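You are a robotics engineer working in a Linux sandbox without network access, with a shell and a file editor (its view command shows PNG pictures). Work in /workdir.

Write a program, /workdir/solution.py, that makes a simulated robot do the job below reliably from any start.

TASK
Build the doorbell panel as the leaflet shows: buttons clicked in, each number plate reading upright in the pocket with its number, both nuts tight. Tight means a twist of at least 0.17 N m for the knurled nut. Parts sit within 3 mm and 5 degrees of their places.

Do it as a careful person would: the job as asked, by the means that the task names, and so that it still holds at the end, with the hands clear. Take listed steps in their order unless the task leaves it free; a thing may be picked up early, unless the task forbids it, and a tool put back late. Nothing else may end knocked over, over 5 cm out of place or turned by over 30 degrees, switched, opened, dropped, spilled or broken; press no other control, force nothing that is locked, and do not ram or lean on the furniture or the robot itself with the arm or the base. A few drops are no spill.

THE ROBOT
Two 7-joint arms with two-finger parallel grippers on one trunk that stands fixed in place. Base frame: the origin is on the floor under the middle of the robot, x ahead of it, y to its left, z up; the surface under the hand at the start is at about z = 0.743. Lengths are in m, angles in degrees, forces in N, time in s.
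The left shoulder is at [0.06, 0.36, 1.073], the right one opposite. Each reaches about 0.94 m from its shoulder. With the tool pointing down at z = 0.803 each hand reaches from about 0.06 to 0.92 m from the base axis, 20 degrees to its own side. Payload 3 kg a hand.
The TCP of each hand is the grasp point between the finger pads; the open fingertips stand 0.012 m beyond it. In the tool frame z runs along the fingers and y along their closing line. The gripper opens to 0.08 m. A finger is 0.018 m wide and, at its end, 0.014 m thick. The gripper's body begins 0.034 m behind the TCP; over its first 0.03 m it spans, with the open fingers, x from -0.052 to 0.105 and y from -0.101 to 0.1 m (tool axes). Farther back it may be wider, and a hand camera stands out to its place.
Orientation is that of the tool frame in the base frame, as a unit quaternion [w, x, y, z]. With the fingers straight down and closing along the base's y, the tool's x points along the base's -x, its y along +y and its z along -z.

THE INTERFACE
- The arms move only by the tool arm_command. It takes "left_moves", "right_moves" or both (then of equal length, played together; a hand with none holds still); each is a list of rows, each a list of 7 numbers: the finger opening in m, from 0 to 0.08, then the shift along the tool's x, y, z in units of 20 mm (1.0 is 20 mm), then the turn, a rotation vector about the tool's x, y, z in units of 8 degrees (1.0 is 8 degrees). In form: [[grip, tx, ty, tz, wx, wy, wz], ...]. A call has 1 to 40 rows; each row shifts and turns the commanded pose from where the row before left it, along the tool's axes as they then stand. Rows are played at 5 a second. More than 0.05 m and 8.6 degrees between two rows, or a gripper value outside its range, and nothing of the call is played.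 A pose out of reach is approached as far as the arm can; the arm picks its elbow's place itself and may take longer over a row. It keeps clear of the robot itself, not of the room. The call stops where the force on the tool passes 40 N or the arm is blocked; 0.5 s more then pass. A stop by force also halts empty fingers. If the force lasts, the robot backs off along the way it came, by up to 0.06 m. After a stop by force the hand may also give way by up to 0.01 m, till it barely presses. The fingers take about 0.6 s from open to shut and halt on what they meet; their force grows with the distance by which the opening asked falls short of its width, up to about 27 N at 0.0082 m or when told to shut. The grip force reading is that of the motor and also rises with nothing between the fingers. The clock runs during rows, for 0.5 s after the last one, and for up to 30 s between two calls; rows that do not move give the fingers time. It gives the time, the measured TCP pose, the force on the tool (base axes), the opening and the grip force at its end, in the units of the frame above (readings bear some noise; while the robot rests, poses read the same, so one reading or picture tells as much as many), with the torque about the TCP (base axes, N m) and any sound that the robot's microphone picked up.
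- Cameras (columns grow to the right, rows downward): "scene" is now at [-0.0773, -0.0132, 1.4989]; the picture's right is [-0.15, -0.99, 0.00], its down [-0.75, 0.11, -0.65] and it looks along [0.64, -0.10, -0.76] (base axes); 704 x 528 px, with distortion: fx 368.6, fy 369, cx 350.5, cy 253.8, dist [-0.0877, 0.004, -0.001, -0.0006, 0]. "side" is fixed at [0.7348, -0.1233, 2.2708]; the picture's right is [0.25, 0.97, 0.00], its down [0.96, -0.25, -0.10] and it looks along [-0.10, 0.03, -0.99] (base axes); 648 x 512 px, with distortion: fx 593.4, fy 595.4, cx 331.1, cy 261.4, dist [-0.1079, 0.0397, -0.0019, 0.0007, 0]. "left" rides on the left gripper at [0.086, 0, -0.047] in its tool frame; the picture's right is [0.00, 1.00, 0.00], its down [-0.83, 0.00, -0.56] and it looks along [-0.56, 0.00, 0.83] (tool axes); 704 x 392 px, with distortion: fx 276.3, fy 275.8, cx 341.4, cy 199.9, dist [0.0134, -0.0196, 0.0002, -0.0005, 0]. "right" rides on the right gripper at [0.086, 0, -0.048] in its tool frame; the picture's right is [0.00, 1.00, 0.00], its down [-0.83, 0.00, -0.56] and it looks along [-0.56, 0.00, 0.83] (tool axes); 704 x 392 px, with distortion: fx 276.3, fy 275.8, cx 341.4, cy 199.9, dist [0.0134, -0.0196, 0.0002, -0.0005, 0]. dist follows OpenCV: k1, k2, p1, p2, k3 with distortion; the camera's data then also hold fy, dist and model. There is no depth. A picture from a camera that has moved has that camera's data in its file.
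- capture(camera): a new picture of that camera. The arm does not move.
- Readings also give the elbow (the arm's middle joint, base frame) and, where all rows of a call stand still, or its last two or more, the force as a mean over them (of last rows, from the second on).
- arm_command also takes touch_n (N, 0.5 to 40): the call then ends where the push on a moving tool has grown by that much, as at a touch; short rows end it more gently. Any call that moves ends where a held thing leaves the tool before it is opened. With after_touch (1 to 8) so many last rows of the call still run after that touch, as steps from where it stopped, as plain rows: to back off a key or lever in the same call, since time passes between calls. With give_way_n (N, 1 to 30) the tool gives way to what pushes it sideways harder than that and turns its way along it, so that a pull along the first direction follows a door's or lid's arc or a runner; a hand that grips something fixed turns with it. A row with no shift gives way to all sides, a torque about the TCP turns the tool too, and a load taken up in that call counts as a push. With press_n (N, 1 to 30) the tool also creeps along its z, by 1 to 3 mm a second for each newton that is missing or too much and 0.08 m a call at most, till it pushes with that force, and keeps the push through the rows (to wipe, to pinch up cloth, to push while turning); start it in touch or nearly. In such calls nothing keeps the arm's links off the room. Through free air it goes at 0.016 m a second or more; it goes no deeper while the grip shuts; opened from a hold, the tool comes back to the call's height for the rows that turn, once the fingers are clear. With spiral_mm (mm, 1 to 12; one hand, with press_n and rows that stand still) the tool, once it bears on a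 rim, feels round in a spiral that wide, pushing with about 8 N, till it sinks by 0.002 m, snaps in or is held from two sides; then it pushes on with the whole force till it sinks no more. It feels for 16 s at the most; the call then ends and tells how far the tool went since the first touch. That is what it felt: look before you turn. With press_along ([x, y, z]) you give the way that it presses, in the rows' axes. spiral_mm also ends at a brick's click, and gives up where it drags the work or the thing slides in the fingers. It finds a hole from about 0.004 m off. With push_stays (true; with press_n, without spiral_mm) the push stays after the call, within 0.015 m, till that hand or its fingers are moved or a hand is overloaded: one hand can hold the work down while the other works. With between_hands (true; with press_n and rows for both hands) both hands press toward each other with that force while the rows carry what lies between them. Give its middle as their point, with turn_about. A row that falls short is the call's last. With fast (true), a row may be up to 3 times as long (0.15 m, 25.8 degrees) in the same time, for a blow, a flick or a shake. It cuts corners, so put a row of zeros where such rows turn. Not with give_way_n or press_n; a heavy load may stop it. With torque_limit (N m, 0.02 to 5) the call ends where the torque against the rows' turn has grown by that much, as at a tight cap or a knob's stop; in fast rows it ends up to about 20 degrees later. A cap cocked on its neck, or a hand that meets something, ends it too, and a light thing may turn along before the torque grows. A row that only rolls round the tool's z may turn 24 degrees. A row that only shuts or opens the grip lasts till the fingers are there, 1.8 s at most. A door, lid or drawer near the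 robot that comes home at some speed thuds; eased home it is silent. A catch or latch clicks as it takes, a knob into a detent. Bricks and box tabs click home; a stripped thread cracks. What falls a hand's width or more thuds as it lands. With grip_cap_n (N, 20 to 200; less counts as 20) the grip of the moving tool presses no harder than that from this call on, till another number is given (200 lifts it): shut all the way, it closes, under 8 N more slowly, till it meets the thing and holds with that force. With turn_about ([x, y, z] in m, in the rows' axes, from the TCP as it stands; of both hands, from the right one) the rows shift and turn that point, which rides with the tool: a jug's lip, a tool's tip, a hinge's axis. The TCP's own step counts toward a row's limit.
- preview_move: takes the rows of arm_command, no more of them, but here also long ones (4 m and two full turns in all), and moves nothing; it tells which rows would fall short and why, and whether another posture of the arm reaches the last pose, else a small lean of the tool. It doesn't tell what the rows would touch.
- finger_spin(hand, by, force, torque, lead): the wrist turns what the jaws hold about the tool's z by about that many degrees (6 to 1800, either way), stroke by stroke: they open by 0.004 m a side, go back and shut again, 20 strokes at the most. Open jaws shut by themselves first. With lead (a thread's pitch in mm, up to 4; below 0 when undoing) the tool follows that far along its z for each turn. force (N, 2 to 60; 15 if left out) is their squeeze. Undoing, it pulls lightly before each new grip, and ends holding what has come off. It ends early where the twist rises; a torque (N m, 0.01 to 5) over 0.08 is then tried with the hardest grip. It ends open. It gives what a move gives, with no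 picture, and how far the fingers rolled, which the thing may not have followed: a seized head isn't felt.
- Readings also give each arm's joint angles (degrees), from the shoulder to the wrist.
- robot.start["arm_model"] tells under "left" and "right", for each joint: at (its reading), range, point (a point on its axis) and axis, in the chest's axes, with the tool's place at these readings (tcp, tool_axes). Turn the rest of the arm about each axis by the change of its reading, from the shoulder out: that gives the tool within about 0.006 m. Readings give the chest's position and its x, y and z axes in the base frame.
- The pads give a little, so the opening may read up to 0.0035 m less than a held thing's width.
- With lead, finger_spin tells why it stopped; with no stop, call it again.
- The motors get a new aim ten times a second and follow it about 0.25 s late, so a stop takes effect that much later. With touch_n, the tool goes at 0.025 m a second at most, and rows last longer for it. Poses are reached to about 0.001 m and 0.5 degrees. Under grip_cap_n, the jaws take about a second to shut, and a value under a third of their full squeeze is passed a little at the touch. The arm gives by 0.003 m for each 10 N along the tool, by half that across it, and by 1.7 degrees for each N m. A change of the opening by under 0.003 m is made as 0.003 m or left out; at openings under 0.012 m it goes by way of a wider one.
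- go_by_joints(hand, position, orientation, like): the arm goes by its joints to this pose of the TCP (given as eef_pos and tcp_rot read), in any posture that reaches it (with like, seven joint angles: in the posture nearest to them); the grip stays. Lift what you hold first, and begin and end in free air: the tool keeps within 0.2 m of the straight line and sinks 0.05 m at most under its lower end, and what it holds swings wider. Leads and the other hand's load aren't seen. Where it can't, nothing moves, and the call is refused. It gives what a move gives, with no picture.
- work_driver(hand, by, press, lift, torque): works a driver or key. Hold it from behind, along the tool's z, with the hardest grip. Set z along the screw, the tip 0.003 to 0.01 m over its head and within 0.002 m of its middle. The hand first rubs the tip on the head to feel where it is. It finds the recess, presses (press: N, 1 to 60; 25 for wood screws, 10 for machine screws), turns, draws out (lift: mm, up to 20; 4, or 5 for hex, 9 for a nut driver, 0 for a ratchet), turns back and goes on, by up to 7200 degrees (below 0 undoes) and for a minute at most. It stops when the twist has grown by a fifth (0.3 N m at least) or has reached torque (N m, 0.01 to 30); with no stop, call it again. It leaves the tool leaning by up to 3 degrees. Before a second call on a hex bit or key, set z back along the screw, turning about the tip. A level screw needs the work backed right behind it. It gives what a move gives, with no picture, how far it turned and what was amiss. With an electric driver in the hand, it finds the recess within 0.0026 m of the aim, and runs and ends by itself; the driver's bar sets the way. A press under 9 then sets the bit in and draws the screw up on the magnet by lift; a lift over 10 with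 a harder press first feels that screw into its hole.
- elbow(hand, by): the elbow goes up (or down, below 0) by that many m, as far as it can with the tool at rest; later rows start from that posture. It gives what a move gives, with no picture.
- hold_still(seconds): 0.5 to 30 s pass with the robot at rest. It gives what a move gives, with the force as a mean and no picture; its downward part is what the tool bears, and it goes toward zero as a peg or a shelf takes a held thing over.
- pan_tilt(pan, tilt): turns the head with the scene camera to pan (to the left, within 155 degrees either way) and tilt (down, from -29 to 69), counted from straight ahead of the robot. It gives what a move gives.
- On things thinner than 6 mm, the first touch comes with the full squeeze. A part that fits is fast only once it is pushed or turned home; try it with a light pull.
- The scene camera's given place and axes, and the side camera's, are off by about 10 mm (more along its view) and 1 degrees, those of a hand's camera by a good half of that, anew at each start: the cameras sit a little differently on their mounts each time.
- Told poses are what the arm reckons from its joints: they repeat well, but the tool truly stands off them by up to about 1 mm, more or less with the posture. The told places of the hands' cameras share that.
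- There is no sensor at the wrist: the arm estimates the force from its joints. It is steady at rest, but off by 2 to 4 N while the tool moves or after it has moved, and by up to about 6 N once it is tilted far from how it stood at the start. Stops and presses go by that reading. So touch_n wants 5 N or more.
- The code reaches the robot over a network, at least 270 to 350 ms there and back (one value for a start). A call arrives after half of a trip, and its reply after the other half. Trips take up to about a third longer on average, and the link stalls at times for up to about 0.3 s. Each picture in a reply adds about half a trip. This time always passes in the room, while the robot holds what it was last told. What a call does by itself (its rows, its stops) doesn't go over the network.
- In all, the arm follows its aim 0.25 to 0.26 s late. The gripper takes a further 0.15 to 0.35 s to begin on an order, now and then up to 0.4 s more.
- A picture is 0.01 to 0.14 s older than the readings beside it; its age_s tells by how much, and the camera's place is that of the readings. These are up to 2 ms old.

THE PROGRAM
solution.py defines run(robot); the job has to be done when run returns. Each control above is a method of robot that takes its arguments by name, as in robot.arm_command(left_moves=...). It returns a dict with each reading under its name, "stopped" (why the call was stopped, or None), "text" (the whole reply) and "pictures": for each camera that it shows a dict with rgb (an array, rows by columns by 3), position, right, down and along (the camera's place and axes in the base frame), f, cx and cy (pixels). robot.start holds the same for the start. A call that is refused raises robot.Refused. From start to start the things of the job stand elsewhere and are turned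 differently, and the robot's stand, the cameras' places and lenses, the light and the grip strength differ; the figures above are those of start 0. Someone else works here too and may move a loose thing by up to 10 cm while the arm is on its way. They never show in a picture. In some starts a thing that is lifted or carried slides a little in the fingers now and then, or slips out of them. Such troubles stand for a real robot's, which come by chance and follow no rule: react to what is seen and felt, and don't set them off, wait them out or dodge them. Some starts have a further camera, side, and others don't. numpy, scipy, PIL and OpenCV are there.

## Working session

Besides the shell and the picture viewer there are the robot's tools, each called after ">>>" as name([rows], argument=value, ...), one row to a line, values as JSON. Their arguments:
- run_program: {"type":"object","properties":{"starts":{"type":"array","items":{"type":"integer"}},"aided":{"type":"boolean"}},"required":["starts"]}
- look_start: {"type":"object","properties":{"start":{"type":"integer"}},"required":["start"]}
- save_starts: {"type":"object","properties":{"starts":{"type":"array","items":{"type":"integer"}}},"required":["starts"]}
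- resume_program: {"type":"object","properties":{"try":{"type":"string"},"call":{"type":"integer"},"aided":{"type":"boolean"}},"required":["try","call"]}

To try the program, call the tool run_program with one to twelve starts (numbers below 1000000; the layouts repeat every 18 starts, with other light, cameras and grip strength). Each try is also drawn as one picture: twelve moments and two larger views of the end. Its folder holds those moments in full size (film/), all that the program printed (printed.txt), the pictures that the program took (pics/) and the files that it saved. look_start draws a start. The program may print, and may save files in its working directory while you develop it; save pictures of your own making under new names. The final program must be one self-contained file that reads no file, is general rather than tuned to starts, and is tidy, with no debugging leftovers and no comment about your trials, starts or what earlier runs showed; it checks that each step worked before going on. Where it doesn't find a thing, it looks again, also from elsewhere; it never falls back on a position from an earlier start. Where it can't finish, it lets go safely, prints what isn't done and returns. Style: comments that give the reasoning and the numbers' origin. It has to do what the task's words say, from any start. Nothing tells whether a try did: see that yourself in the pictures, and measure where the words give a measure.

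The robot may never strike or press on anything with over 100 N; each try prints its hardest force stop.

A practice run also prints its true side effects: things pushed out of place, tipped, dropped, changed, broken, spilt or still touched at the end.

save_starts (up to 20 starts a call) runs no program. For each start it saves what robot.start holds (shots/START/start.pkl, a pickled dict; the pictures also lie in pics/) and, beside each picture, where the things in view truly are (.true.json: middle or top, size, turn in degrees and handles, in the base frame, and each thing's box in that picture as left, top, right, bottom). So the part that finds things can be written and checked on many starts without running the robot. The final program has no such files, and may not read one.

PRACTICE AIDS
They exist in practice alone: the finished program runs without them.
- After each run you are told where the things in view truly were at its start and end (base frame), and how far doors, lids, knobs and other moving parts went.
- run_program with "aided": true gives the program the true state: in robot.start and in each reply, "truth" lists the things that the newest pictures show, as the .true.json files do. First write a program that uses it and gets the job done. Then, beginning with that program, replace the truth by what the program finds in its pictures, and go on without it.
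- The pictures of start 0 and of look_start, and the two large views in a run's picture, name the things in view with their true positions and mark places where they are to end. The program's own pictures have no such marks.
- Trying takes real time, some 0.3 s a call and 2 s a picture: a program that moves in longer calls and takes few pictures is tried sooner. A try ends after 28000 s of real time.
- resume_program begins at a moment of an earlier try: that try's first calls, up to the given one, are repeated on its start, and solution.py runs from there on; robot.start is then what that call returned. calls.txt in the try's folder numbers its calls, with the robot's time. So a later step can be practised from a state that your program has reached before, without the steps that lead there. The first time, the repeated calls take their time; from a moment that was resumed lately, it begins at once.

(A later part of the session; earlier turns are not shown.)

```bash
cd /workdir && cat src/40_arm.py src/45_motion.py
```

```text
# ======================================================================================
# The room and the arms
# ======================================================================================

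# Furniture as boxes (low corner, high corner). The walls and the letter boxes (with their
# knobs) stand 8 mm and more proud of where the pictures put them.
FURNITURE = [
    ((*BENCH[0], BENCH_Z - 0.06), (*BENCH[1], BENCH_Z)),
    ((*MAT[0], BENCH_Z - 0.01), (*MAT[1], MAT_Z)),
    ((*-PANEL_HALF, MAT_Z - 0.01), (*PANEL_HALF, 0.0)),
    ((0.410, 0.200, BENCH_Z), (0.610, 0.450, BENCH_Z + 0.04)),  # two cloths
    ((-0.480, 0.320, BENCH_Z), (-0.180, 0.515, BENCH_Z + 0.08)),
    ((0.558, -0.348, 0.135), (1.0, 0.230, 0.750)),  # letter boxes
    ((0.546, 0.045, 0.180), (1.0, 0.090, 0.620)),  # their two columns of knobs
    ((0.546, -0.222, 0.180), (1.0, -0.177, 0.620)),
    ((0.740, -2.0, -1.0), (1.5, 1.0, 2.0)),  # right wall
    ((-1.5, -2.0, -1.0), (-0.610, 1.0, 2.0)),  # left wall
    ((-1.5, -2.0, -1.0), (-0.585, -0.290, 2.0)),  # its door frame
    ((-1.5, -0.600, 0.200), (-0.540, -0.360, 0.360)),  # the door's handle
    ((-1.5, -0.290, 0.420), (-0.570, 0.100, 0.800)),  # switches on the left wall
    ((-1.0, 0.180, 0.580), (1.0, 1.0, 2.0)),  # shelf
] + [((*stud - 3 * MM, -0.01), (*stud + 3 * MM, STUD_TOP)) for stud in STUDS]

LEAFLET_SIZE = np.array([0.400, 0.290])
LEAFLET_LEAN = 20  # back from upright


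class Room:
    """What the arms must keep clear of, apart from the parts."""

    def __init__(self):
        # Till it has been seen, the leaflet is taken to fill all the space behind the tape.
        self.leaflet = None
        self.margin = 40 * MM  # for travel; it shrinks once the panel is measured

    def clearance(self, points):
        nearest = np.full(points.shape[:-1], 1.0)
        flat = points.reshape(-1, 3)
        first, last = flat.min(0) - 0.15, flat.max(0) + 0.15
        for low, high in FURNITURE:
            if np.all(last > low) and np.all(first < high):
                nearest = np.minimum(nearest, box_distance(points, low, high))
        width, height = LEAFLET_SIZE
        frame, half = self.leaflet, width / 2 + 10 * MM
        if frame is None:
            frame, half = shift(y=TAPE[1, 1]) @ turn(X, -LEAFLET_LEAN), 0.35
        local = placed(inverse(frame), points)
        return np.minimum(nearest, box_distance(local, (-half, -8 * MM, -0.05),
                                                (half, 0.15, height + 10 * MM)))


def finger_points(gap):
    """Points (tool frame) on the pads and the lower stems, close enough to catch a stud."""
    x, y, z = grid(np.linspace(-1, 1, 4) * FINGER_HALF_WIDTH,
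                   np.linspace(0.1 * MM, FINGER_THICKNESS, 3), [TIP, 3 * MM, -6 * MM])
    stem_x, back = grid(np.linspace(-1, 1, 3) * 10 * MM, [0.4, 1.0])
    x, z = np.r_[x, stem_x], np.r_[z, -6 * MM - 22 * MM * back]
    y = np.r_[y, 16 * MM + 12 * MM * back] + gap / 2
    return np.r_[np.c_[x, y, z], np.c_[x, -y, z]]


def hand_spheres():
    """Spheres (x, y, z, radius in the tool frame) that cover gripper, camera and wrist."""
    body = [(x, y, z, 0.014) for x in (-0.020, 0.020) for y in np.linspace(-0.09, 0.09, 9)
            for z in (-0.046, -0.072, -0.098)]
    bulge = [(-0.043, y, -0.043, 0.012) for y in np.linspace(-0.09, 0.09, 7)]
    camera = [(x, y, z, 0.012) for x in (0.075, 0.097) for y in (-0.012, 0.012)
              for z in (-0.042, -0.066)] + [(0.060, 0, -0.085, 0.018)]
    wrist = [(0, 0, z, 0.050) for z in (-0.135, -0.170, -0.207, -0.245)]
    return np.array(body + bulge + camera + wrist + [(-0.060, 0, -0.125, 0.032)])


HAND_SPHERES = hand_spheres()


class Kinematics:
    """One arm's joints, after the robot's own description of them. Base frame."""

    def __init__(self, start, side):
        model = start["arm_model"][side]
        chest = pose(start["chest position"], np.array(start["chest axes"]).T)
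        self.at, self.limits = np.array(model["at"]), np.array(model["range"]) + [4, -4]
        self.limits[3, 0] = 30  # the elbow is straight at 27 degrees
        self.points = placed(chest, model["point"])
        self.axes = unit(rotated(chest, model["axis"]))
        tool_axes = Rotation.from_matrix(np.array(model["tool_axes"]).T).as_matrix()
        self.tool = chest @ pose(model["tcp"], tool_axes)
        self.twists = np.zeros((7, 4, 4))
        self.twists[:, :3, :3] = np.cross(np.eye(3), self.axes[:, None])
        self.twists[:, :3, 3] = np.cross(self.points, self.axes)
        # Spheres on the links: the joint they follow, the centre, the radius. The forearm
        # meets the wrist 0.08 m to one side; both sides are covered.
        upper, elbow, wrist = self.points[2], self.points[3], self.points[4]
        inward = self.axes[5] * (1 if side == "right" else -1)
        self.links = ([(2, upper, 0.07), (4, wrist, 0.058), (4, wrist + 0.08 * inward, 0.055)]
                      + [(3, elbow + s * self.axes[3], 0.065) for s in (-0.055, 0.055)]
                      + [(4, wrist + s * (elbow - wrist) + 0.04 * inward, 0.075) for s in (0.3, 0.6)])

    def chain(self, joints):
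        """How each link has moved from the described posture: 7 poses for each posture."""
        angles = np.radians(joints - self.at)[..., None, None]
        steps = np.eye(4) + np.sin(angles) * self.twists + (1 - np.cos(angles)) * (self.twists @ self.twists)
        for i in range(1, 7):
            steps[..., i, :, :] = steps[..., i - 1, :, :] @ steps[..., i, :, :]
        return steps

    def forward(self, joints):
        """The tool's pose and its Jacobian (6 x 7, for radians)."""
        chain = self.chain(joints)
        tool = chain[..., 6, :, :] @ self.tool
        axes = np.einsum("...jab,jb->...ja", chain[..., :3, :3], self.axes)
        points = np.einsum("...jab,jb->...ja", chain[..., :3, :3], self.points) + chain[..., :3, 3]
        levers = np.cross(axes, tool[..., None, :3, 3] - points)
        return tool, np.swapaxes(np.concatenate([levers, axes], -1), -1, -2)

    def approach(self, joints, goals, moving, rounds):
        """Damped Newton steps of some joints toward the goals: the joints, and which got there."""
        joints = joints.copy()
        for _ in range(rounds):
            tool, jacobian = self.forward(joints)
            spin = 0.5 * np.cross(tool[:, :3, :3], goals[:, :3, :3], axis=1).sum(2)
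            error = np.concatenate([goals[:, :3, 3] - tool[:, :3, 3], spin], 1)
            across = np.swapaxes(jacobian[:, :, moving], 1, 2)
            normal = across @ jacobian[:, :, moving] + 1e-4 * np.eye(len(moving))
            step = np.degrees(np.linalg.solve(normal, across @ error[..., None])[..., 0])
            joints[:, moving] += step / np.maximum(1, np.abs(step).max(1, keepdims=True) / 25)
        return joints, length(error) < 1e-3

    def slack(self, joints):
        """How far the joints stay inside their working range."""
        return np.minimum(joints - self.limits[:, 0], self.limits[:, 1] - joints).min(-1)

    def solve(self, goals, tuck=0.0):
        """Joint angles for a stack of tool poses, and which of them are in reach.

        The third joint is set by tuck: at zero the elbow is up, above zero it leans inward.
        """
        out = goals[:, :3, 3] - 0.2 * goals[:, :3, 2] - self.points[0]
        joints = np.tile([0.0, 10, -tuck, 115, 0, 55, 0], (len(goals), 1))
        joints[:, 0] = np.degrees(np.arctan2(out[:, 1], out[:, 0])) * self.axes[0, 2] + tuck
        local = inverse(self.forward(joints)[0]) @ goals
        roll = np.arctan2(local[:, 1, 0] - local[:, 0, 1], local[:, 0, 0] + local[:, 1, 1])
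        joints[:, 6] = np.degrees(roll) * np.sign(self.axes[6] @ self.tool[:3, 2])
        joints, there = self.approach(joints, goals, [0, 1, 3, 4, 5, 6], 14)
        middle = self.limits.mean(1)
        joints = middle + wrapped(joints - middle)
        return joints, there & (self.slack(joints) > 5)

    def follow(self, joints, poses):
        """The joint angles along a path, and where it is in reach.

        The robot moves its joints as little as it can, so its posture depends on the way.
        """
        postures, there = [joints[None]], []
        for goal in poses:
            posture, reached = self.approach(postures[-1], goal[None], list(range(7)), 4)
            postures.append(posture)
            there.append(reached[0] and self.slack(posture[0]) > min(0, self.slack(joints) - 1))
        return np.concatenate(postures[1:]), np.array(there)

    def spheres(self, joints):
        """Centres and radii of spheres that cover the arm and the hand without its fingers."""
        chain = self.chain(joints)
        links = [placed(chain[..., joint, :, :], centre[None]) for joint, centre, _ in self.links]
        hand = placed(chain[..., 6, :, :] @ self.tool, HAND_SPHERES[:, :3])
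        return (np.concatenate(links + [hand], -2),
                np.r_[[radius for _, _, radius in self.links], HAND_SPHERES[:, 3]])


def heading(tool):
    """The yaw that aim() would have been given for this pose."""
    local = tool @ inverse(DOWN)
    return np.degrees(np.arctan2(local[..., 1, 0] - local[..., 0, 1], local[..., 0, 0] + local[..., 1, 1]))


def blend(start, goal, share, spin=0.0):
    """Poses on the straight way from start to goal, which turns by spin about the vertical."""
    share = np.asarray(share, float)
    lean = rotation_vector(inverse(start) @ turn(Z, -spin) @ goal)
    poses = turn(Z, spin * share) @ start @ turn(lean, np.degrees(share))
    poses[..., :3, 3] = start[:3, 3] + share[..., None] * (goal[:3, 3] - start[:3, 3])
    return poses


def steps(start, goal, speed, spin=0.0):
    """The way from start to goal as one pose for each row."""
    lean = apart(turn(Z, spin) @ start, goal)[1]
    rows = max(apart(start, goal)[0] / (speed * ROW_TIME), (abs(spin) + lean) / ROW_TURN)
    rows = int(np.ceil(rows - 1e-3))
    return blend(start, goal, np.arange(1, rows + 1) / rows, spin) if rows else np.zeros((0, 4, 4))


ROW_TIME, ROW_TURN, MOST_ROWS = 0.2, 8.4, 40
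FREE_SPEED, CARRY_SPEED, CLOSE_SPEED = 0.22, 0.14, 0.05  # m/s
CRUISE = 45 * MM  # the lowest point of a travelling hand: above all that stands on the panel
TUCK = 40  # degrees of the third joint that take the elbow away from the walls
CAMERA = np.array([0.086, 0, -0.047])  # in the tool frame
SIGHT = unit(np.array([-0.42, 0, 0.907]))  # toward the middle of the picture's part without fingers


class Arm:
    """One arm with its hand camera. Its methods take and give poses in the panel's frame."""

    def __init__(self, robot, side, room, panel):
        self.robot, self.side, self.room = robot, side, room
        self.kinematics = Kinematics(robot.start, side)
        self.calibration = Calibration(panel)
        self.reading = robot.start
        self.commanded = self.told  # base frame
        self.mount = inverse(self.told) @ View(robot.start["pictures"][side]).told
        self.grip = OPEN
        self.load = np.zeros((0, 3))  # points on what it holds, in the tool frame
        self.other = None

    # ---- Readings ----

    def read(self, name):
        return np.array(self.reading[f"{self.side}_{name}"], float)

    @property
    def told(self):
        return pose(self.read("eef_pos"), Rotation.from_quat(np.roll(self.read("tcp_rot"), -1)).as_matrix())

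    @property
    def panel(self):
        return self.calibration.panel

    @property
    def tool(self):
        return inverse(self.panel) @ self.told

    @property
    def aimed(self):
        return inverse(self.panel) @ self.commanded

    @property
    def shoulder(self):
        return placed(inverse(self.panel), self.kinematics.points)[0]

    def look(self):
        view = View(self.robot.capture(camera=self.side)["pictures"][self.side])
        view.told_tool, view.gap = view.told @ inverse(self.mount), float(self.read("finger_gap"))
        self.calibration.apply(view)
        return view

    # ---- Planning ----

    def easy_heading(self, place):
        """The tool's heading at a place that leaves the wrist in the middle of its range."""
        out = place - self.shoulder
        return np.degrees(np.arctan2(-out[..., 0], out[..., 1]))

    def spheres(self, joints):
        centres, radii = self.kinematics.spheres(joints)
        return placed(inverse(self.panel), centres), radii

    def room_around(self, joints, reached):
        """How far each posture keeps from the room and the other arm; -1 out of reach."""
        result = np.full(len(joints), -1.0)
        if reached.any():
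            centres, radii = self.spheres(joints[reached])
            others, sizes = self.other.spheres(self.other.read("joint angles"))
            # The large spheres, grown by 0.06 m, cover the other gripper too.
            large = sizes > 0.02
            between = length(centres[:, :, None] - others[large]) - sizes[large] - 0.06
            result[reached] = (np.minimum(self.room.clearance(centres), between.min(2)) - radii).min(1)
        return result

    def leeway(self, goals):
        """The room around the arm at each pose, with the elbow tucked in where that helps."""
        result = self.room_around(*self.kinematics.solve(self.panel @ goals))
        tight = (result > -0.08) & (result < 0.03)
        if tight.any():
            tucked = self.room_around(*self.kinematics.solve(self.panel @ goals[tight], TUCK))
            result[tight] = np.maximum(result[tight], tucked)
        return result

    def first_fit(self, goals, costs, margin):
        """The cheapest of the poses that the arm reaches with that much leeway, or None."""
        for chunk in np.array_split(np.argsort(costs), len(goals) // 120 + 1):
            good = chunk[self.leeway(goals[chunk]) > margin] if len(chunk) else []
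            if len(good):
                return goals[good[0]]
        return None

    def lowest(self, tools):
        """Height of the lowest point of the hand and its load."""
        tips = placed(tools, np.r_[finger_points(self.read("finger_gap")), self.load])[..., 2]
        body = placed(tools, HAND_SPHERES[:, :3])[..., 2] - HAND_SPHERES[:, 3]
        return np.minimum(tips.min(-1), body.min(-1))

    def viewpoint(self, target, distance, yaw=0.0, pitch=25.0, roll=0.0):
        """The reachable pose that comes nearest to this way of looking at the target."""
        farther, turned, pitched, rolled = grid([1, 1.25, 1.6], np.arange(-80, 81, 20),
                                                np.arange(-60, 31, 10), np.arange(-45, 46, 15))
        goals = (aim(target, yaw + turned, pitch + pitched, roll + rolled)
                 @ pose(-CAMERA - distance * farther[:, None] * SIGHT))
        costs = ((farther - 1) / 0.4) ** 2 + (turned / 40) ** 2 + (pitched / 25) ** 2 + (rolled / 25) ** 2
        high = (self.lowest(goals) > 0.03) & (goals[:, 2, 2] < -0.6)
        return self.first_fit(goals[high], costs[high], self.room.margin)

    def routes(self, goal):
        """Ways to the goal, the shortest first: up, across by way of open space, and down.

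        Each is a first leg, a posture to take after it (or None), and a second leg.
        """
        speed = CARRY_SPEED if len(self.load) else FREE_SPEED
        start = self.aimed
        up, over = (shift(z=max(0.0, CRUISE - self.lowest(end))) @ end for end in (start, goal))
        # The wrist's range is under a full turn, so it decides which way round to go.
        change = self.kinematics.solve(self.panel @ goal[None])[0][0] - self.read("joint angles")
        by_joints = (change[0] + change[2]) * self.kinematics.axes[0, 2] + change[6] * self.kinematics.axes[6, 2]
        spin = by_joints + wrapped(heading(goal) - heading(start) - by_joints)
        hub = np.array([np.clip(self.shoulder[0], -0.2, 0.2), max(self.shoulder[1] + 0.4, -0.3), 0.12])
        hub[1] = max(hub[1], -0.12) if len(self.load) else hub[1]  # a load stays over the bench
        for pull, sideways in ((0, 0), (0.25, 1), (0.5, 0), (0.55, 1), (0.85, 0.2), (1, 1)):
            near, far = (blend(end, aim(hub + (1 - sideways) * (end[:3, 3] - hub) * X, heading(end)), pull)
                         for end in (up, over))
            first = np.concatenate([steps(start, up, CARRY_SPEED), steps(up, near, speed),
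                                    steps(near, far, speed, spin)])
            second = np.concatenate([steps(far, over, speed), steps(over, goal, CARRY_SPEED), goal[None]])
            yield first, None, second
            for tuck in (TUCK / 4, TUCK):
                posture, reached = self.kinematics.solve(self.panel @ far[None], tuck)
                if reached[0]:
                    yield first, posture[0], second

    def route(self, goal, onward):
        """The first way that is clear, together with the poses that are to follow it."""
        joints = self.read("joint angles")
        here = self.room_around(joints[None], np.array([True]))[0]
        there = self.leeway(np.array([goal, *onward])).min()
        best = -np.inf, None
        for first, posture, second in self.routes(goal):
            early = self.kinematics.follow(joints, self.panel @ np.array([self.aimed, *first]))
            late = self.kinematics.follow(early[0][-1] if posture is None else posture,
                                          self.panel @ np.array([*second, *onward]))
            # Near its ends a way can't be roomier than they are.
            spare = min(self.room_around(*early).min() - min(self.room.margin, here - MM, there - MM),
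                        self.room_around(*late).min() - min(self.room.margin, max(there - MM, 3 * MM)))
            aloft = np.concatenate([first, second])
            aloft = aloft[self.lowest(aloft) > CRUISE - MM]
            if len(self.load) and len(aloft):
                spare = min(spare, self.room.clearance(placed(aloft, self.load)).min() - 15 * MM)
            drifted = posture is None and not -TUCK - 15 < late[0][-1, 2] < 30
            if spare >= 0 and not drifted:
                return first, posture, second
            if spare > best[0]:
                best = spare, (first, posture, second)
        if best[0] < -max(min(self.room.margin, here, there) - 4 * MM, MM):
            raise Trouble(f"the {self.side} arm finds no clear way")
        return best[1]

    # ---- Moving ----

    def call(self, control, **arguments):
        """Runs a control after which the commanded pose is the measured one."""
        self.reading = getattr(self.robot, control)(**arguments)
        self.commanded = self.told
        return self.reading

    def play(self, poses, **options):
        """Moves through the poses, one to a row. Returns why it was stopped, or None."""
        for first in range(0, len(poses), MOST_ROWS):
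            chunk = self.panel @ poses[first:first + MOST_ROWS]
            moves = inverse(np.concatenate([self.commanded[None], chunk[:-1]])) @ chunk
            rows = np.c_[np.full(len(moves), self.grip), moves[:, :3, 3] / (20 * MM),
                         np.degrees(rotation_vector(moves)) / 8]
            reply = self.call("arm_command", **{f"{self.side}_moves": rows.tolist()}, **options)
            if reply["stopped"]:
                return reply["stopped"]
            distance, angle = apart(self.told, chunk[-1])
            if distance > 4 * MM or angle > 2:
                return "it fell short"
            self.commanded = chunk[-1]
        return None

    def glide(self, goal, speed=CLOSE_SPEED, **options):
        """Goes straight to the goal. Returns why it was stopped, or None."""
        return self.play(np.concatenate([steps(self.aimed, goal, speed), goal[None]]), **options)

        self.grip = float(np.clip(opening, 0, OPEN))
        self.play(self.aimed[None])

    def take_posture(self, joints):
        """Swings the elbow while the tool stays where it is."""
        goal = self.commanded
        quaternion = np.roll(Rotation.from_matrix(goal[:3, :3]).as_quat(), 1)
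        try:
            self.call("go_by_joints", hand=self.side, position=goal[:3, 3].tolist(),
                      orientation=quaternion.tolist(), like=joints.tolist())
        except self.robot.Refused as refusal:
            return str(refusal)
        return self.reading["stopped"]

    def travel(self, goal, *onward):
        """Goes to the goal through free air, in a posture that also suits the onward poses."""
        for _ in range(3):
            first, posture, second = self.route(goal, onward)
            if posture is None:
                stop = self.play(np.concatenate([first, second]))
            else:
                stop = self.play(first) or self.take_posture(posture) or self.play(second)
            if not stop:
                return
        raise Trouble(f"the {self.side} arm didn't get there: {stop}")

    def park(self):
        """Draws the arm back to its own side, as far as the walls allow."""
        outward = 1 if self.side == "left" else -1
        swing, radius = grid(np.arange(-20, 61, 5), [0.33, 0.40])
        goals = (inverse(self.panel) @ pose(self.kinematics.points[0]) @ turn(Z, outward * swing - 90)
                 @ aim(np.c_[0 * radius, radius, 0 * radius - 0.05]))
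        goal = self.first_fit(goals, 100 * radius - swing, 0.06)
        if goal is not None and apart(self.tool, goal)[0] > 0.05:
            self.travel(goal)
```

```bash
cd /workdir && cat src/50_plan.py; cat dev/t_plan.py dev/layouts.py dev/logger.py dev/build.py
```

```text
# ======================================================================================
# Choosing grasps, and places to set a part down
# ======================================================================================

APPROACH = 28 * MM  # a grasp begins this far back along the fingers
STAGE = np.array([0.03, -0.15])  # the free strip of mat before the panel, which both arms reach


class Move:
    """One carry: the tool's pose and opening for the grasp, and its pose for letting go."""

    def __init__(self, grasp, opening, goal, cost=0.0):
        self.grasp, self.opening, self.goal, self.cost = grasp, opening, goal, cost


def squared(shape, held):
    """The part's pose in the tool frame once the pads have centred and squared it."""
    handle = held @ pose(shape.handle)
    if shape.round:
        line = unit(Y - held[1, 2] * held[:3, 2])
    else:
        axis = np.argmax(np.abs(held[1, :2]))
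        line = held[:3, axis] * np.sign(held[1, axis])
    twist = unit(np.cross(line, Y)) * np.radians(angle_between(line, Y))
    return nudged(handle, np.r_[-handle[1, 3] * Y, twist]) @ pose(-shape.handle)


def hand_clearance(inventory, tools, openings, part):
    """How far the fingers keep from the ground, and the whole hand from all else but the part."""
    body = inventory.clearance(placed(tools, HAND_SPHERES[:, :3]), part) - HAND_SPHERES[:, 3]
    shut = finger_points(0.0)
    fingers = placed(tools, shut + np.sign(shut[:, 1:2]) * Y * np.reshape(openings, (-1, 1, 1)) / 2)
    return (inventory.room.clearance(fingers).min(1),
            np.minimum(inventory.from_parts(fingers, part).min(1), body.min(1) - MM))


def grasps(inventory, part, upright):
    """Tool poses, openings and costs of the grasps that touch nothing else.

    An upright grasp is one with which the part goes into its place. The others lean about
    the closing line and reach deeper, for righting a part or for getting at a far one.
    """
    shape, frame = part.shape, part.frame
    if shape.round and part.tilt > 1:  # so that its level diameter is among the choices
        level = unit(np.cross(Z, frame[:3, 2]) + 1e-9 * frame[:3, 0])
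        frame = pose(part.place, np.c_[level, np.cross(frame[:3, 2], level), frame[:3, 2]])
    sides = np.array(shape.sides[:1] if upright else shape.sides, float)
    side, around, lean, askew, depth, spare = grid(
        np.arange(len(sides)), np.arange(0, 360, 15 if shape.round else 180),
        [0] if upright else [-24, -16, -8, 0, 10, 20, 28, 34, 39, 43], [0] if part.level else [0, 0.5, 1],
        shape.depth + np.array([0, -3] if upright else [3, 0, -3]) * MM, np.array([14, 7]) * MM)
    closing = rotated(frame, turn(Z, sides[side, 0] + around)[:, :3, 0])
    slope = np.degrees(np.arcsin(np.clip(closing[:, 2], -1, 1)))
    tools = (aim(placed(frame, [shape.handle])[0], np.degrees(np.arctan2(closing[:, 1], closing[:, 0])))
             @ turn(X, slope * (1 - askew)) @ turn(Y, lean)
             @ shift(np.clip(lean / 7, -4, 4) * MM, 0, depth - TIP))  # the pads' lowest corner goes under the middle
    widths = sides[side, 1] * MM
    costs = (np.abs(slope * askew) / 8 + np.abs(slope) / 30 + (depth.max() - depth) / (2.5 * MM)
             + (spare < 10 * MM) * 0.6 + np.abs(lean) / 100)

    keep = np.flatnonzero((np.abs(slope) < 35) & (np.abs(slope * askew) < 20) & ((askew == 0) | (np.abs(slope) > 8)))
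    tools, widths, openings, costs = tools[keep], widths[keep], (widths + spare)[keep], costs[keep]
    ground, others = np.min([hand_clearance(inventory, tools @ shift(z=-back), gaps, part) for back, gaps in
                             ((0, widths), (0, openings), (APPROACH / 2, openings))], 0)
    clear = (ground > 0.8 * MM) & (others > 1.5 * MM)
    return tools[clear], openings[clear], (costs + np.maximum(6 * MM - others, 0) / (3 * MM))[clear]


def reachable_grasps(arm, inventory, part, upright, extra_cost=None):
    """Yields the grasps that the arm can make, the best first: tool pose, opening, cost."""
    tools, openings, costs = grasps(inventory, part, upright)
    costs = costs + np.abs(wrapped(heading(tools) - arm.easy_heading(part.place))) / 180
    if extra_cost and len(tools):
        costs = costs + extra_cost(tools)
    order = np.argsort(costs)
    for first in range(0, len(order), 100):
        chunk = order[first:first + 100]
        leeway = np.minimum(arm.leeway(tools[chunk]), arm.leeway(tools[chunk] @ shift(z=-APPROACH)))
        cramped = costs[chunk] + np.maximum(12 * MM - leeway, 0) / (12 * MM)
        for index in np.argsort(cramped):
            if leeway[index] > 3 * MM:
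                yield tools[chunk[index]], openings[chunk[index]], cramped[index]


def seat_pose(arm, inventory, part, held, seat):
    """The tool's pose with the held part in its seat, or None."""
    shape = part.shape
    tools = seat @ turn(Z, np.arange(0, 360, 15) if shape.round else [0]) @ inverse(held)
    others = hand_clearance(inventory, tools, (shape.sides[0][1] + 4) * MM, part)[1]
    costs = np.maximum(5 * MM - others, 0) / MM + np.abs(wrapped(heading(tools) - arm.easy_heading(seat[:3, 3]))) / 90
    return arm.first_fit(tools[others > 0], costs[others > 0], 3 * MM)


def direct_move(arm, inventory, part, seat):
    """A move that takes the part straight to its seat, or None."""
    if part.tilt < 3:
        for grasp, opening, _ in itertools.islice(reachable_grasps(arm, inventory, part, True), 8):
            goal = seat_pose(arm, inventory, part, inverse(grasp) @ part.frame, seat)
            if goal is not None:
                return Move(grasp, opening, goal)
    return None


# The camera side of the hand clears the mat down to about -26 degrees, the other up to 43.
RELEASE_PITCHES = np.array([-27, -24, -21, -18, -12, -6, 0, 10, 20, 28, 34, 39])


def landing(shape, frames):
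    """The tilt at which parts that are let go in these poses come to rest, and their fall to it."""
    falls = angle_between(rotated(frames, shape.rests[:, 2, :3]), Z)
    rest_tilts = angle_between(shape.rests[:, 2, :3], Z)
    if shape.round:
        falls = np.abs(angle_between(frames[..., :3, 2], Z)[..., None] - rest_tilts)
    else:  # a plate lies on either of two opposite sides alike
        falls = np.minimum(falls, angle_between(rotated(frames @ turn(Z, 180), shape.rests[:, 2, :3]), Z))
    rest = np.where(falls[..., 0] < shape.self_righting, 0, 1 + np.argmin(np.c_[falls[..., 1:], falls[..., :1] + 999], -1))
    rest = np.minimum(rest, len(rest_tilts) - 1)
    return rest_tilts[rest], np.take_along_axis(falls, rest[..., None], -1)[..., 0]


def landing_cost(shape, frames):
    tilt, fall = landing(shape, frames)
    return tilt / 12 + (fall / 16) ** 2 + 20 * (fall > 38)


def free_spots(inventory, part):
    """Places on the mat with room for the part and for the fingers around it."""
    spots = plane(MAT[0] + 0.045, MAT[1] - 0.045, 0.025, MAT_Z + 0.05).reshape(-1, 3)
    room = np.minimum(box_distance(spots, (*-PANEL_HALF, -1), (*PANEL_HALF, 1)),
                      inventory.from_parts(spots - 0.045 * Z, part, 0.2))
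    needed = min(part.shape.radius + 0.035, 0.15)
    return spots[room >= min(needed, np.sort(room)[-6])]


def set_down_pose(arm, inventory, part, held):
    """The tool's pose for setting the held part on the mat, as nearly upright as may be, and its cost."""
    shape = part.shape
    outcomes = landing_cost(shape, aim((0, 0, 0), 0, RELEASE_PITCHES) @ held)
    spots = free_spots(inventory, part)
    spot, yaw, pitch = grid(np.arange(len(spots)), np.arange(-180, 180, 20),
                            np.flatnonzero(outcomes < outcomes.min() + 9))
    tools = aim(spots[spot], yaw, RELEASE_PITCHES[pitch])
    askew = 0 if shape.round else angle_between((tools @ held)[:, :3, 0], X) / (40 if shape is FACE_PLATE else 300)
    costs = (outcomes[pitch] + length(spots[spot, :2] - STAGE) / 0.12 + askew
             + np.abs(wrapped(yaw - arm.easy_heading(spots[spot]))) / 300)
    order = np.argsort(costs)
    for first in range(0, min(len(order), 6000), 300):
        chunk = order[first:first + 300]
        frames = lowered(shape, tools[chunk] @ held)
        goals = frames @ inverse(held)
        ground, others = hand_clearance(inventory, goals, OPEN, part)
        good = (ground > 0.3 * MM) & (others > 3 * MM) & inside(placed(frames, shape.hull), MAT, 0.03).all(1)
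        good &= (ground_height(placed(frames, shape.skin)) < 0).all(1)
        if good.any():
            good[good] = arm.leeway(goals[good]) > 4 * MM
        # One that will still lie tipped has to point where a leaning hand can get at its top.
        tipped_over = good & (landing(shape, frames)[0] > 0)
        if tipped_over.any():
            tops = frames[tipped_over, :3, 2]
            again = aim(frames[tipped_over, :3, 3] + 12 * MM * Z, np.degrees(np.arctan2(-tops[:, 0], tops[:, 1])), 39)
            good[tipped_over] = (arm.leeway(again) > 3 * MM) & (hand_clearance(inventory, again, OPEN, part)[1] > 3 * MM)
        if good.any():
            return goals[good][0], costs[chunk][good][0]
    return None, np.inf


def staging_move(arm, inventory, part):
    """The best move that sets the part on the mat for another grasp, or None."""
    def best_landing(tools):
        frames = aim((0, 0, 0), 0, RELEASE_PITCHES[1:]) @ (inverse(tools) @ part.frame)[:, None]
        return landing_cost(part.shape, frames).min(1)

    moves = []
    for grasp, opening, cost in itertools.islice(reachable_grasps(arm, inventory, part, False, best_landing), 4):
        goal, more = set_down_pose(arm, inventory, part, squared(part.shape, inverse(grasp) @ part.frame))
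        if goal is not None:
            moves.append(Move(grasp, opening, goal, cost - best_landing(grasp[None])[0] + more))
    return min(moves, key=lambda move: move.cost, default=None)
"""Dry run of the planner with perfect perception."""
exec(open('/workdir/dev/lib.py').read())
VERBOSE[0]='-v' in sys.argv
LAY,PANELS=pickle.load(open('/workdir/tmp/layouts.pkl','rb')); SH={s.name:s for s in KIT}
Arm.look=lambda a: 'view'
class Dry(Job):
    def inspect(s,arm,part,yaw):
        arm.other.park(); n=[s.look_at(arm,part.place,.15,yaw,15,r) for r in (-20,20)]
        if not all(n): s.story+='(noview)'
        return []
    def pick(s,arm,part,move,views):
        arm.grip=move.opening; arm.travel(move.grasp@shift(z=-APPROACH),move.grasp); arm.glide(move.grasp)
        held=squared(part.shape,inverse(arm.tool)@part.frame); s.inventory.loose.remove(part); arm.load=placed(held,part.shape.hull); arm.glide(shift(z=.02)@arm.aimed)
        s.story+=arm.side[0]; s.lean=angle_between(move.grasp[:3,2],-Z); return held
    def set_down(s,arm,part,held):
        t=part.tilt; Job.set_down(s,arm,part,held); tilt,fall=landing(part.shape,part.frame); s.story+='[%s %.0f/%.0f>%.0f]'%(part.shape.name,t,s.lean,part.tilt)
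        axis=unit(np.cross(Z,part.frame[:3,2])); part.frame=lowered(part.shape,nudged(part.frame,np.r_[0,0,0,axis*np.radians(tilt-part.tilt)]))
    def press_home(s,arm,*a): arm.glide(shift(z=.03)@arm.aimed)
    def tighten(s,arm,seat): arm.load=np.zeros((0,3)); s.press_home(arm)
    def clear_hand(s,*a): s.story+='!'; Job.clear_hand(s,*a)
for n in [int(a) for a in sys.argv[1:] if a.isdigit()] or sorted(PANELS):
    r=DryRobot(n); job=Dry(r); job.story=''; t=time.time(); L=LAY[n%18]
    arms=[Arm(r,s,job.room,PANELS[n]) for s in ('left','right')]; arms[0].other,arms[1].other=arms[1],arms[0]
    job.room.margin=.015; job.room.leaflet=L['leaflet']; job.inventory.loose=[Part(SH[a],f) for a,f in L['parts']]
    job.arms=[a for a in arms if all(a.viewpoint((0.025,0,0),*l) is not None for l in CALIBRATION_LOOKS[:2])]
    try:
        for shape,seat in STEPS: job.fit(shape,seat)
    except Trouble as e: job.story+=' FAILED '+str(e)
    print(n,[a.shoulder[:2].round(2).tolist() for a in arms],len(job.arms),job.story,'cpu %.0f sim %.0f postures %d'%(time.time()-t,r.t,getattr(r,'postures',0)),flush=True)
"""Stores the surveyed parts of the gathered runs, and the panel's pose for each saved start."""
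exec(open('/workdir/dev/lib.py').read())
out={}
for run in GATHER:
    vs,truth=gathered(run); vs=[v for v in vs if not v.calib]
    room=Room(); room.leaflet=find_leaflet(vs); inv=Inventory(room); inv.search(vs,[BENCH[0],(.62,.35)])
    out[int(run.split('start')[1])]=dict(leaflet=room.leaflet,parts=[(p.shape.name,p.frame) for p in inv.loose],truth=truth); print(run,len(inv.loose))
panels={}
for d in glob.glob('/workdir/shots/*'):
    n=int(d.split('/')[-1])
    if n%18 not in out: continue
    T=json.load(open(sorted(glob.glob(d+'/pics/*scene.true.json'))[0])); T=T['things'] if isinstance(T,dict) and 'things' in T else T
    f=[t for t in T if t['name']=='face plate']; sp=[t for t in T if 'speaker' in t['name']]
    if not f or not sp: print('skip',n); continue
    tr=out[n%18]['truth']; a,b=np.array(f[0]['centre']),np.array(sp[0]['centre']); u,v=b-a,tr[0][1]-tr[9][1]
    if abs(length(u)-length(v))>.006: print('differs',n,length(u)-length(v))
    R=turn(Z,np.degrees(np.arctan2(u[1],u[0])-np.arctan2(v[1],v[0]))); panels[n]=pose(a-rotated(R,tr[9][1]))@R
pickle.dump((out,panels),open('/workdir/tmp/layouts.pkl','wb')); print(len(panels))


# ---------------- development harness ----------------
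import pickle as _pickle, time as _time, traceback as _tb, sys as _sys
class Logged:
    def __init__(s, robot):
        s._r = robot; s.start = robot.start; s.Refused = robot.Refused; s.n = 0; s.t = 0
        s._f = open('log.pkl', 'wb'); _pickle.dump(('start', {}, robot.start), s._f); s._f.flush()
    def __getattr__(s, name):
        def f(**k):
            try:
                o = getattr(s._r, name)(**k)
            except s._r.Refused as e:
                _pickle.dump((name, k, 'REFUSED ' + str(e)), s._f); s._f.flush(); log('REFUSED', name, e); raise
            s.n += 1; s.t = o.get('time_s', s.t)
            c = dict(o)
            if c.get('pictures'):
                c['pictures'] = {n: dict(p, rgb=cv2.imencode('.png', np.asarray(p['rgb'], np.uint8))[1].tobytes()) for n, p in o['pictures'].items()}
            _pickle.dump((name, k, c), s._f); s._f.flush()
            if name not in ('capture', 'preview_move'):
                side = k.get('hand') or ('left' if 'left_moves' in k else 'right')
                opts = {a: (len(b) if a.endswith('moves') else b) for a, b in k.items() if a not in ('position', 'orientation', 'like')}
                if side + '_eef_pos' in o:
                    log('   ', name, opts, o[side + '_eef_pos'], 'F', o[side + '_force'], 'gap', o[side + '_finger_gap'], o[side + '_grasp_force'], 'q', np.round(o[side + '_joint angles']).astype(int).tolist(), '|', {a: str(b)[:150] for a, b in o.items() if a not in s.start and 'mean force' not in a and 'joints allow' not in a and a != 'stops so far'} or '')
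            return o
        return f
_LOG = None; _ROBOT = None
def log(*a):
    global _LOG
    if _LOG is None: _LOG = open('trace.txt', 'w')
    with np.printoptions(precision=4, suppress=True, linewidth=200):
        _LOG.write('[%d %.0fs] ' % (_ROBOT.n, _ROBOT.t) + ' '.join(map(str, a)) + '\n'); _LOG.flush()
_inner_run = run
def run(robot):
    global _ROBOT
    _ROBOT = Logged(robot); t0 = _time.time(); c0 = _time.process_time()
    try:
        _inner_run(_ROBOT)
    except Exception:
        log(_tb.format_exc()); print(_tb.format_exc()[-600:])
    print('real %.0f cpu %.0f sim %.0f calls %d' % (_time.time() - t0, _time.process_time() - c0, _ROBOT.t, _ROBOT.n))
"""build.py [main.py] [--final]: concatenates src into solution.py. Lines ending in '#dev' are dropped from the final file."""
import sys, glob
final = '--final' in sys.argv
mains = [a for a in sys.argv[1:] if not a.startswith('--')]
text = ''.join(open(f).read().rstrip('\n') + '\n\n\n' for f in sorted(glob.glob('/workdir/src/*.py')) + mains)
if final:
    text = ''.join(l for l in text.splitlines(True) if not l.rstrip().endswith('#dev')).rstrip('\n') + '\n'
else:
    text += open('/workdir/dev/logger.py').read()
compile(text, 'solution.py', 'exec')
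open('/workdir/solution.py', 'w').write(text)
print(len(text.splitlines()), 'lines')
```

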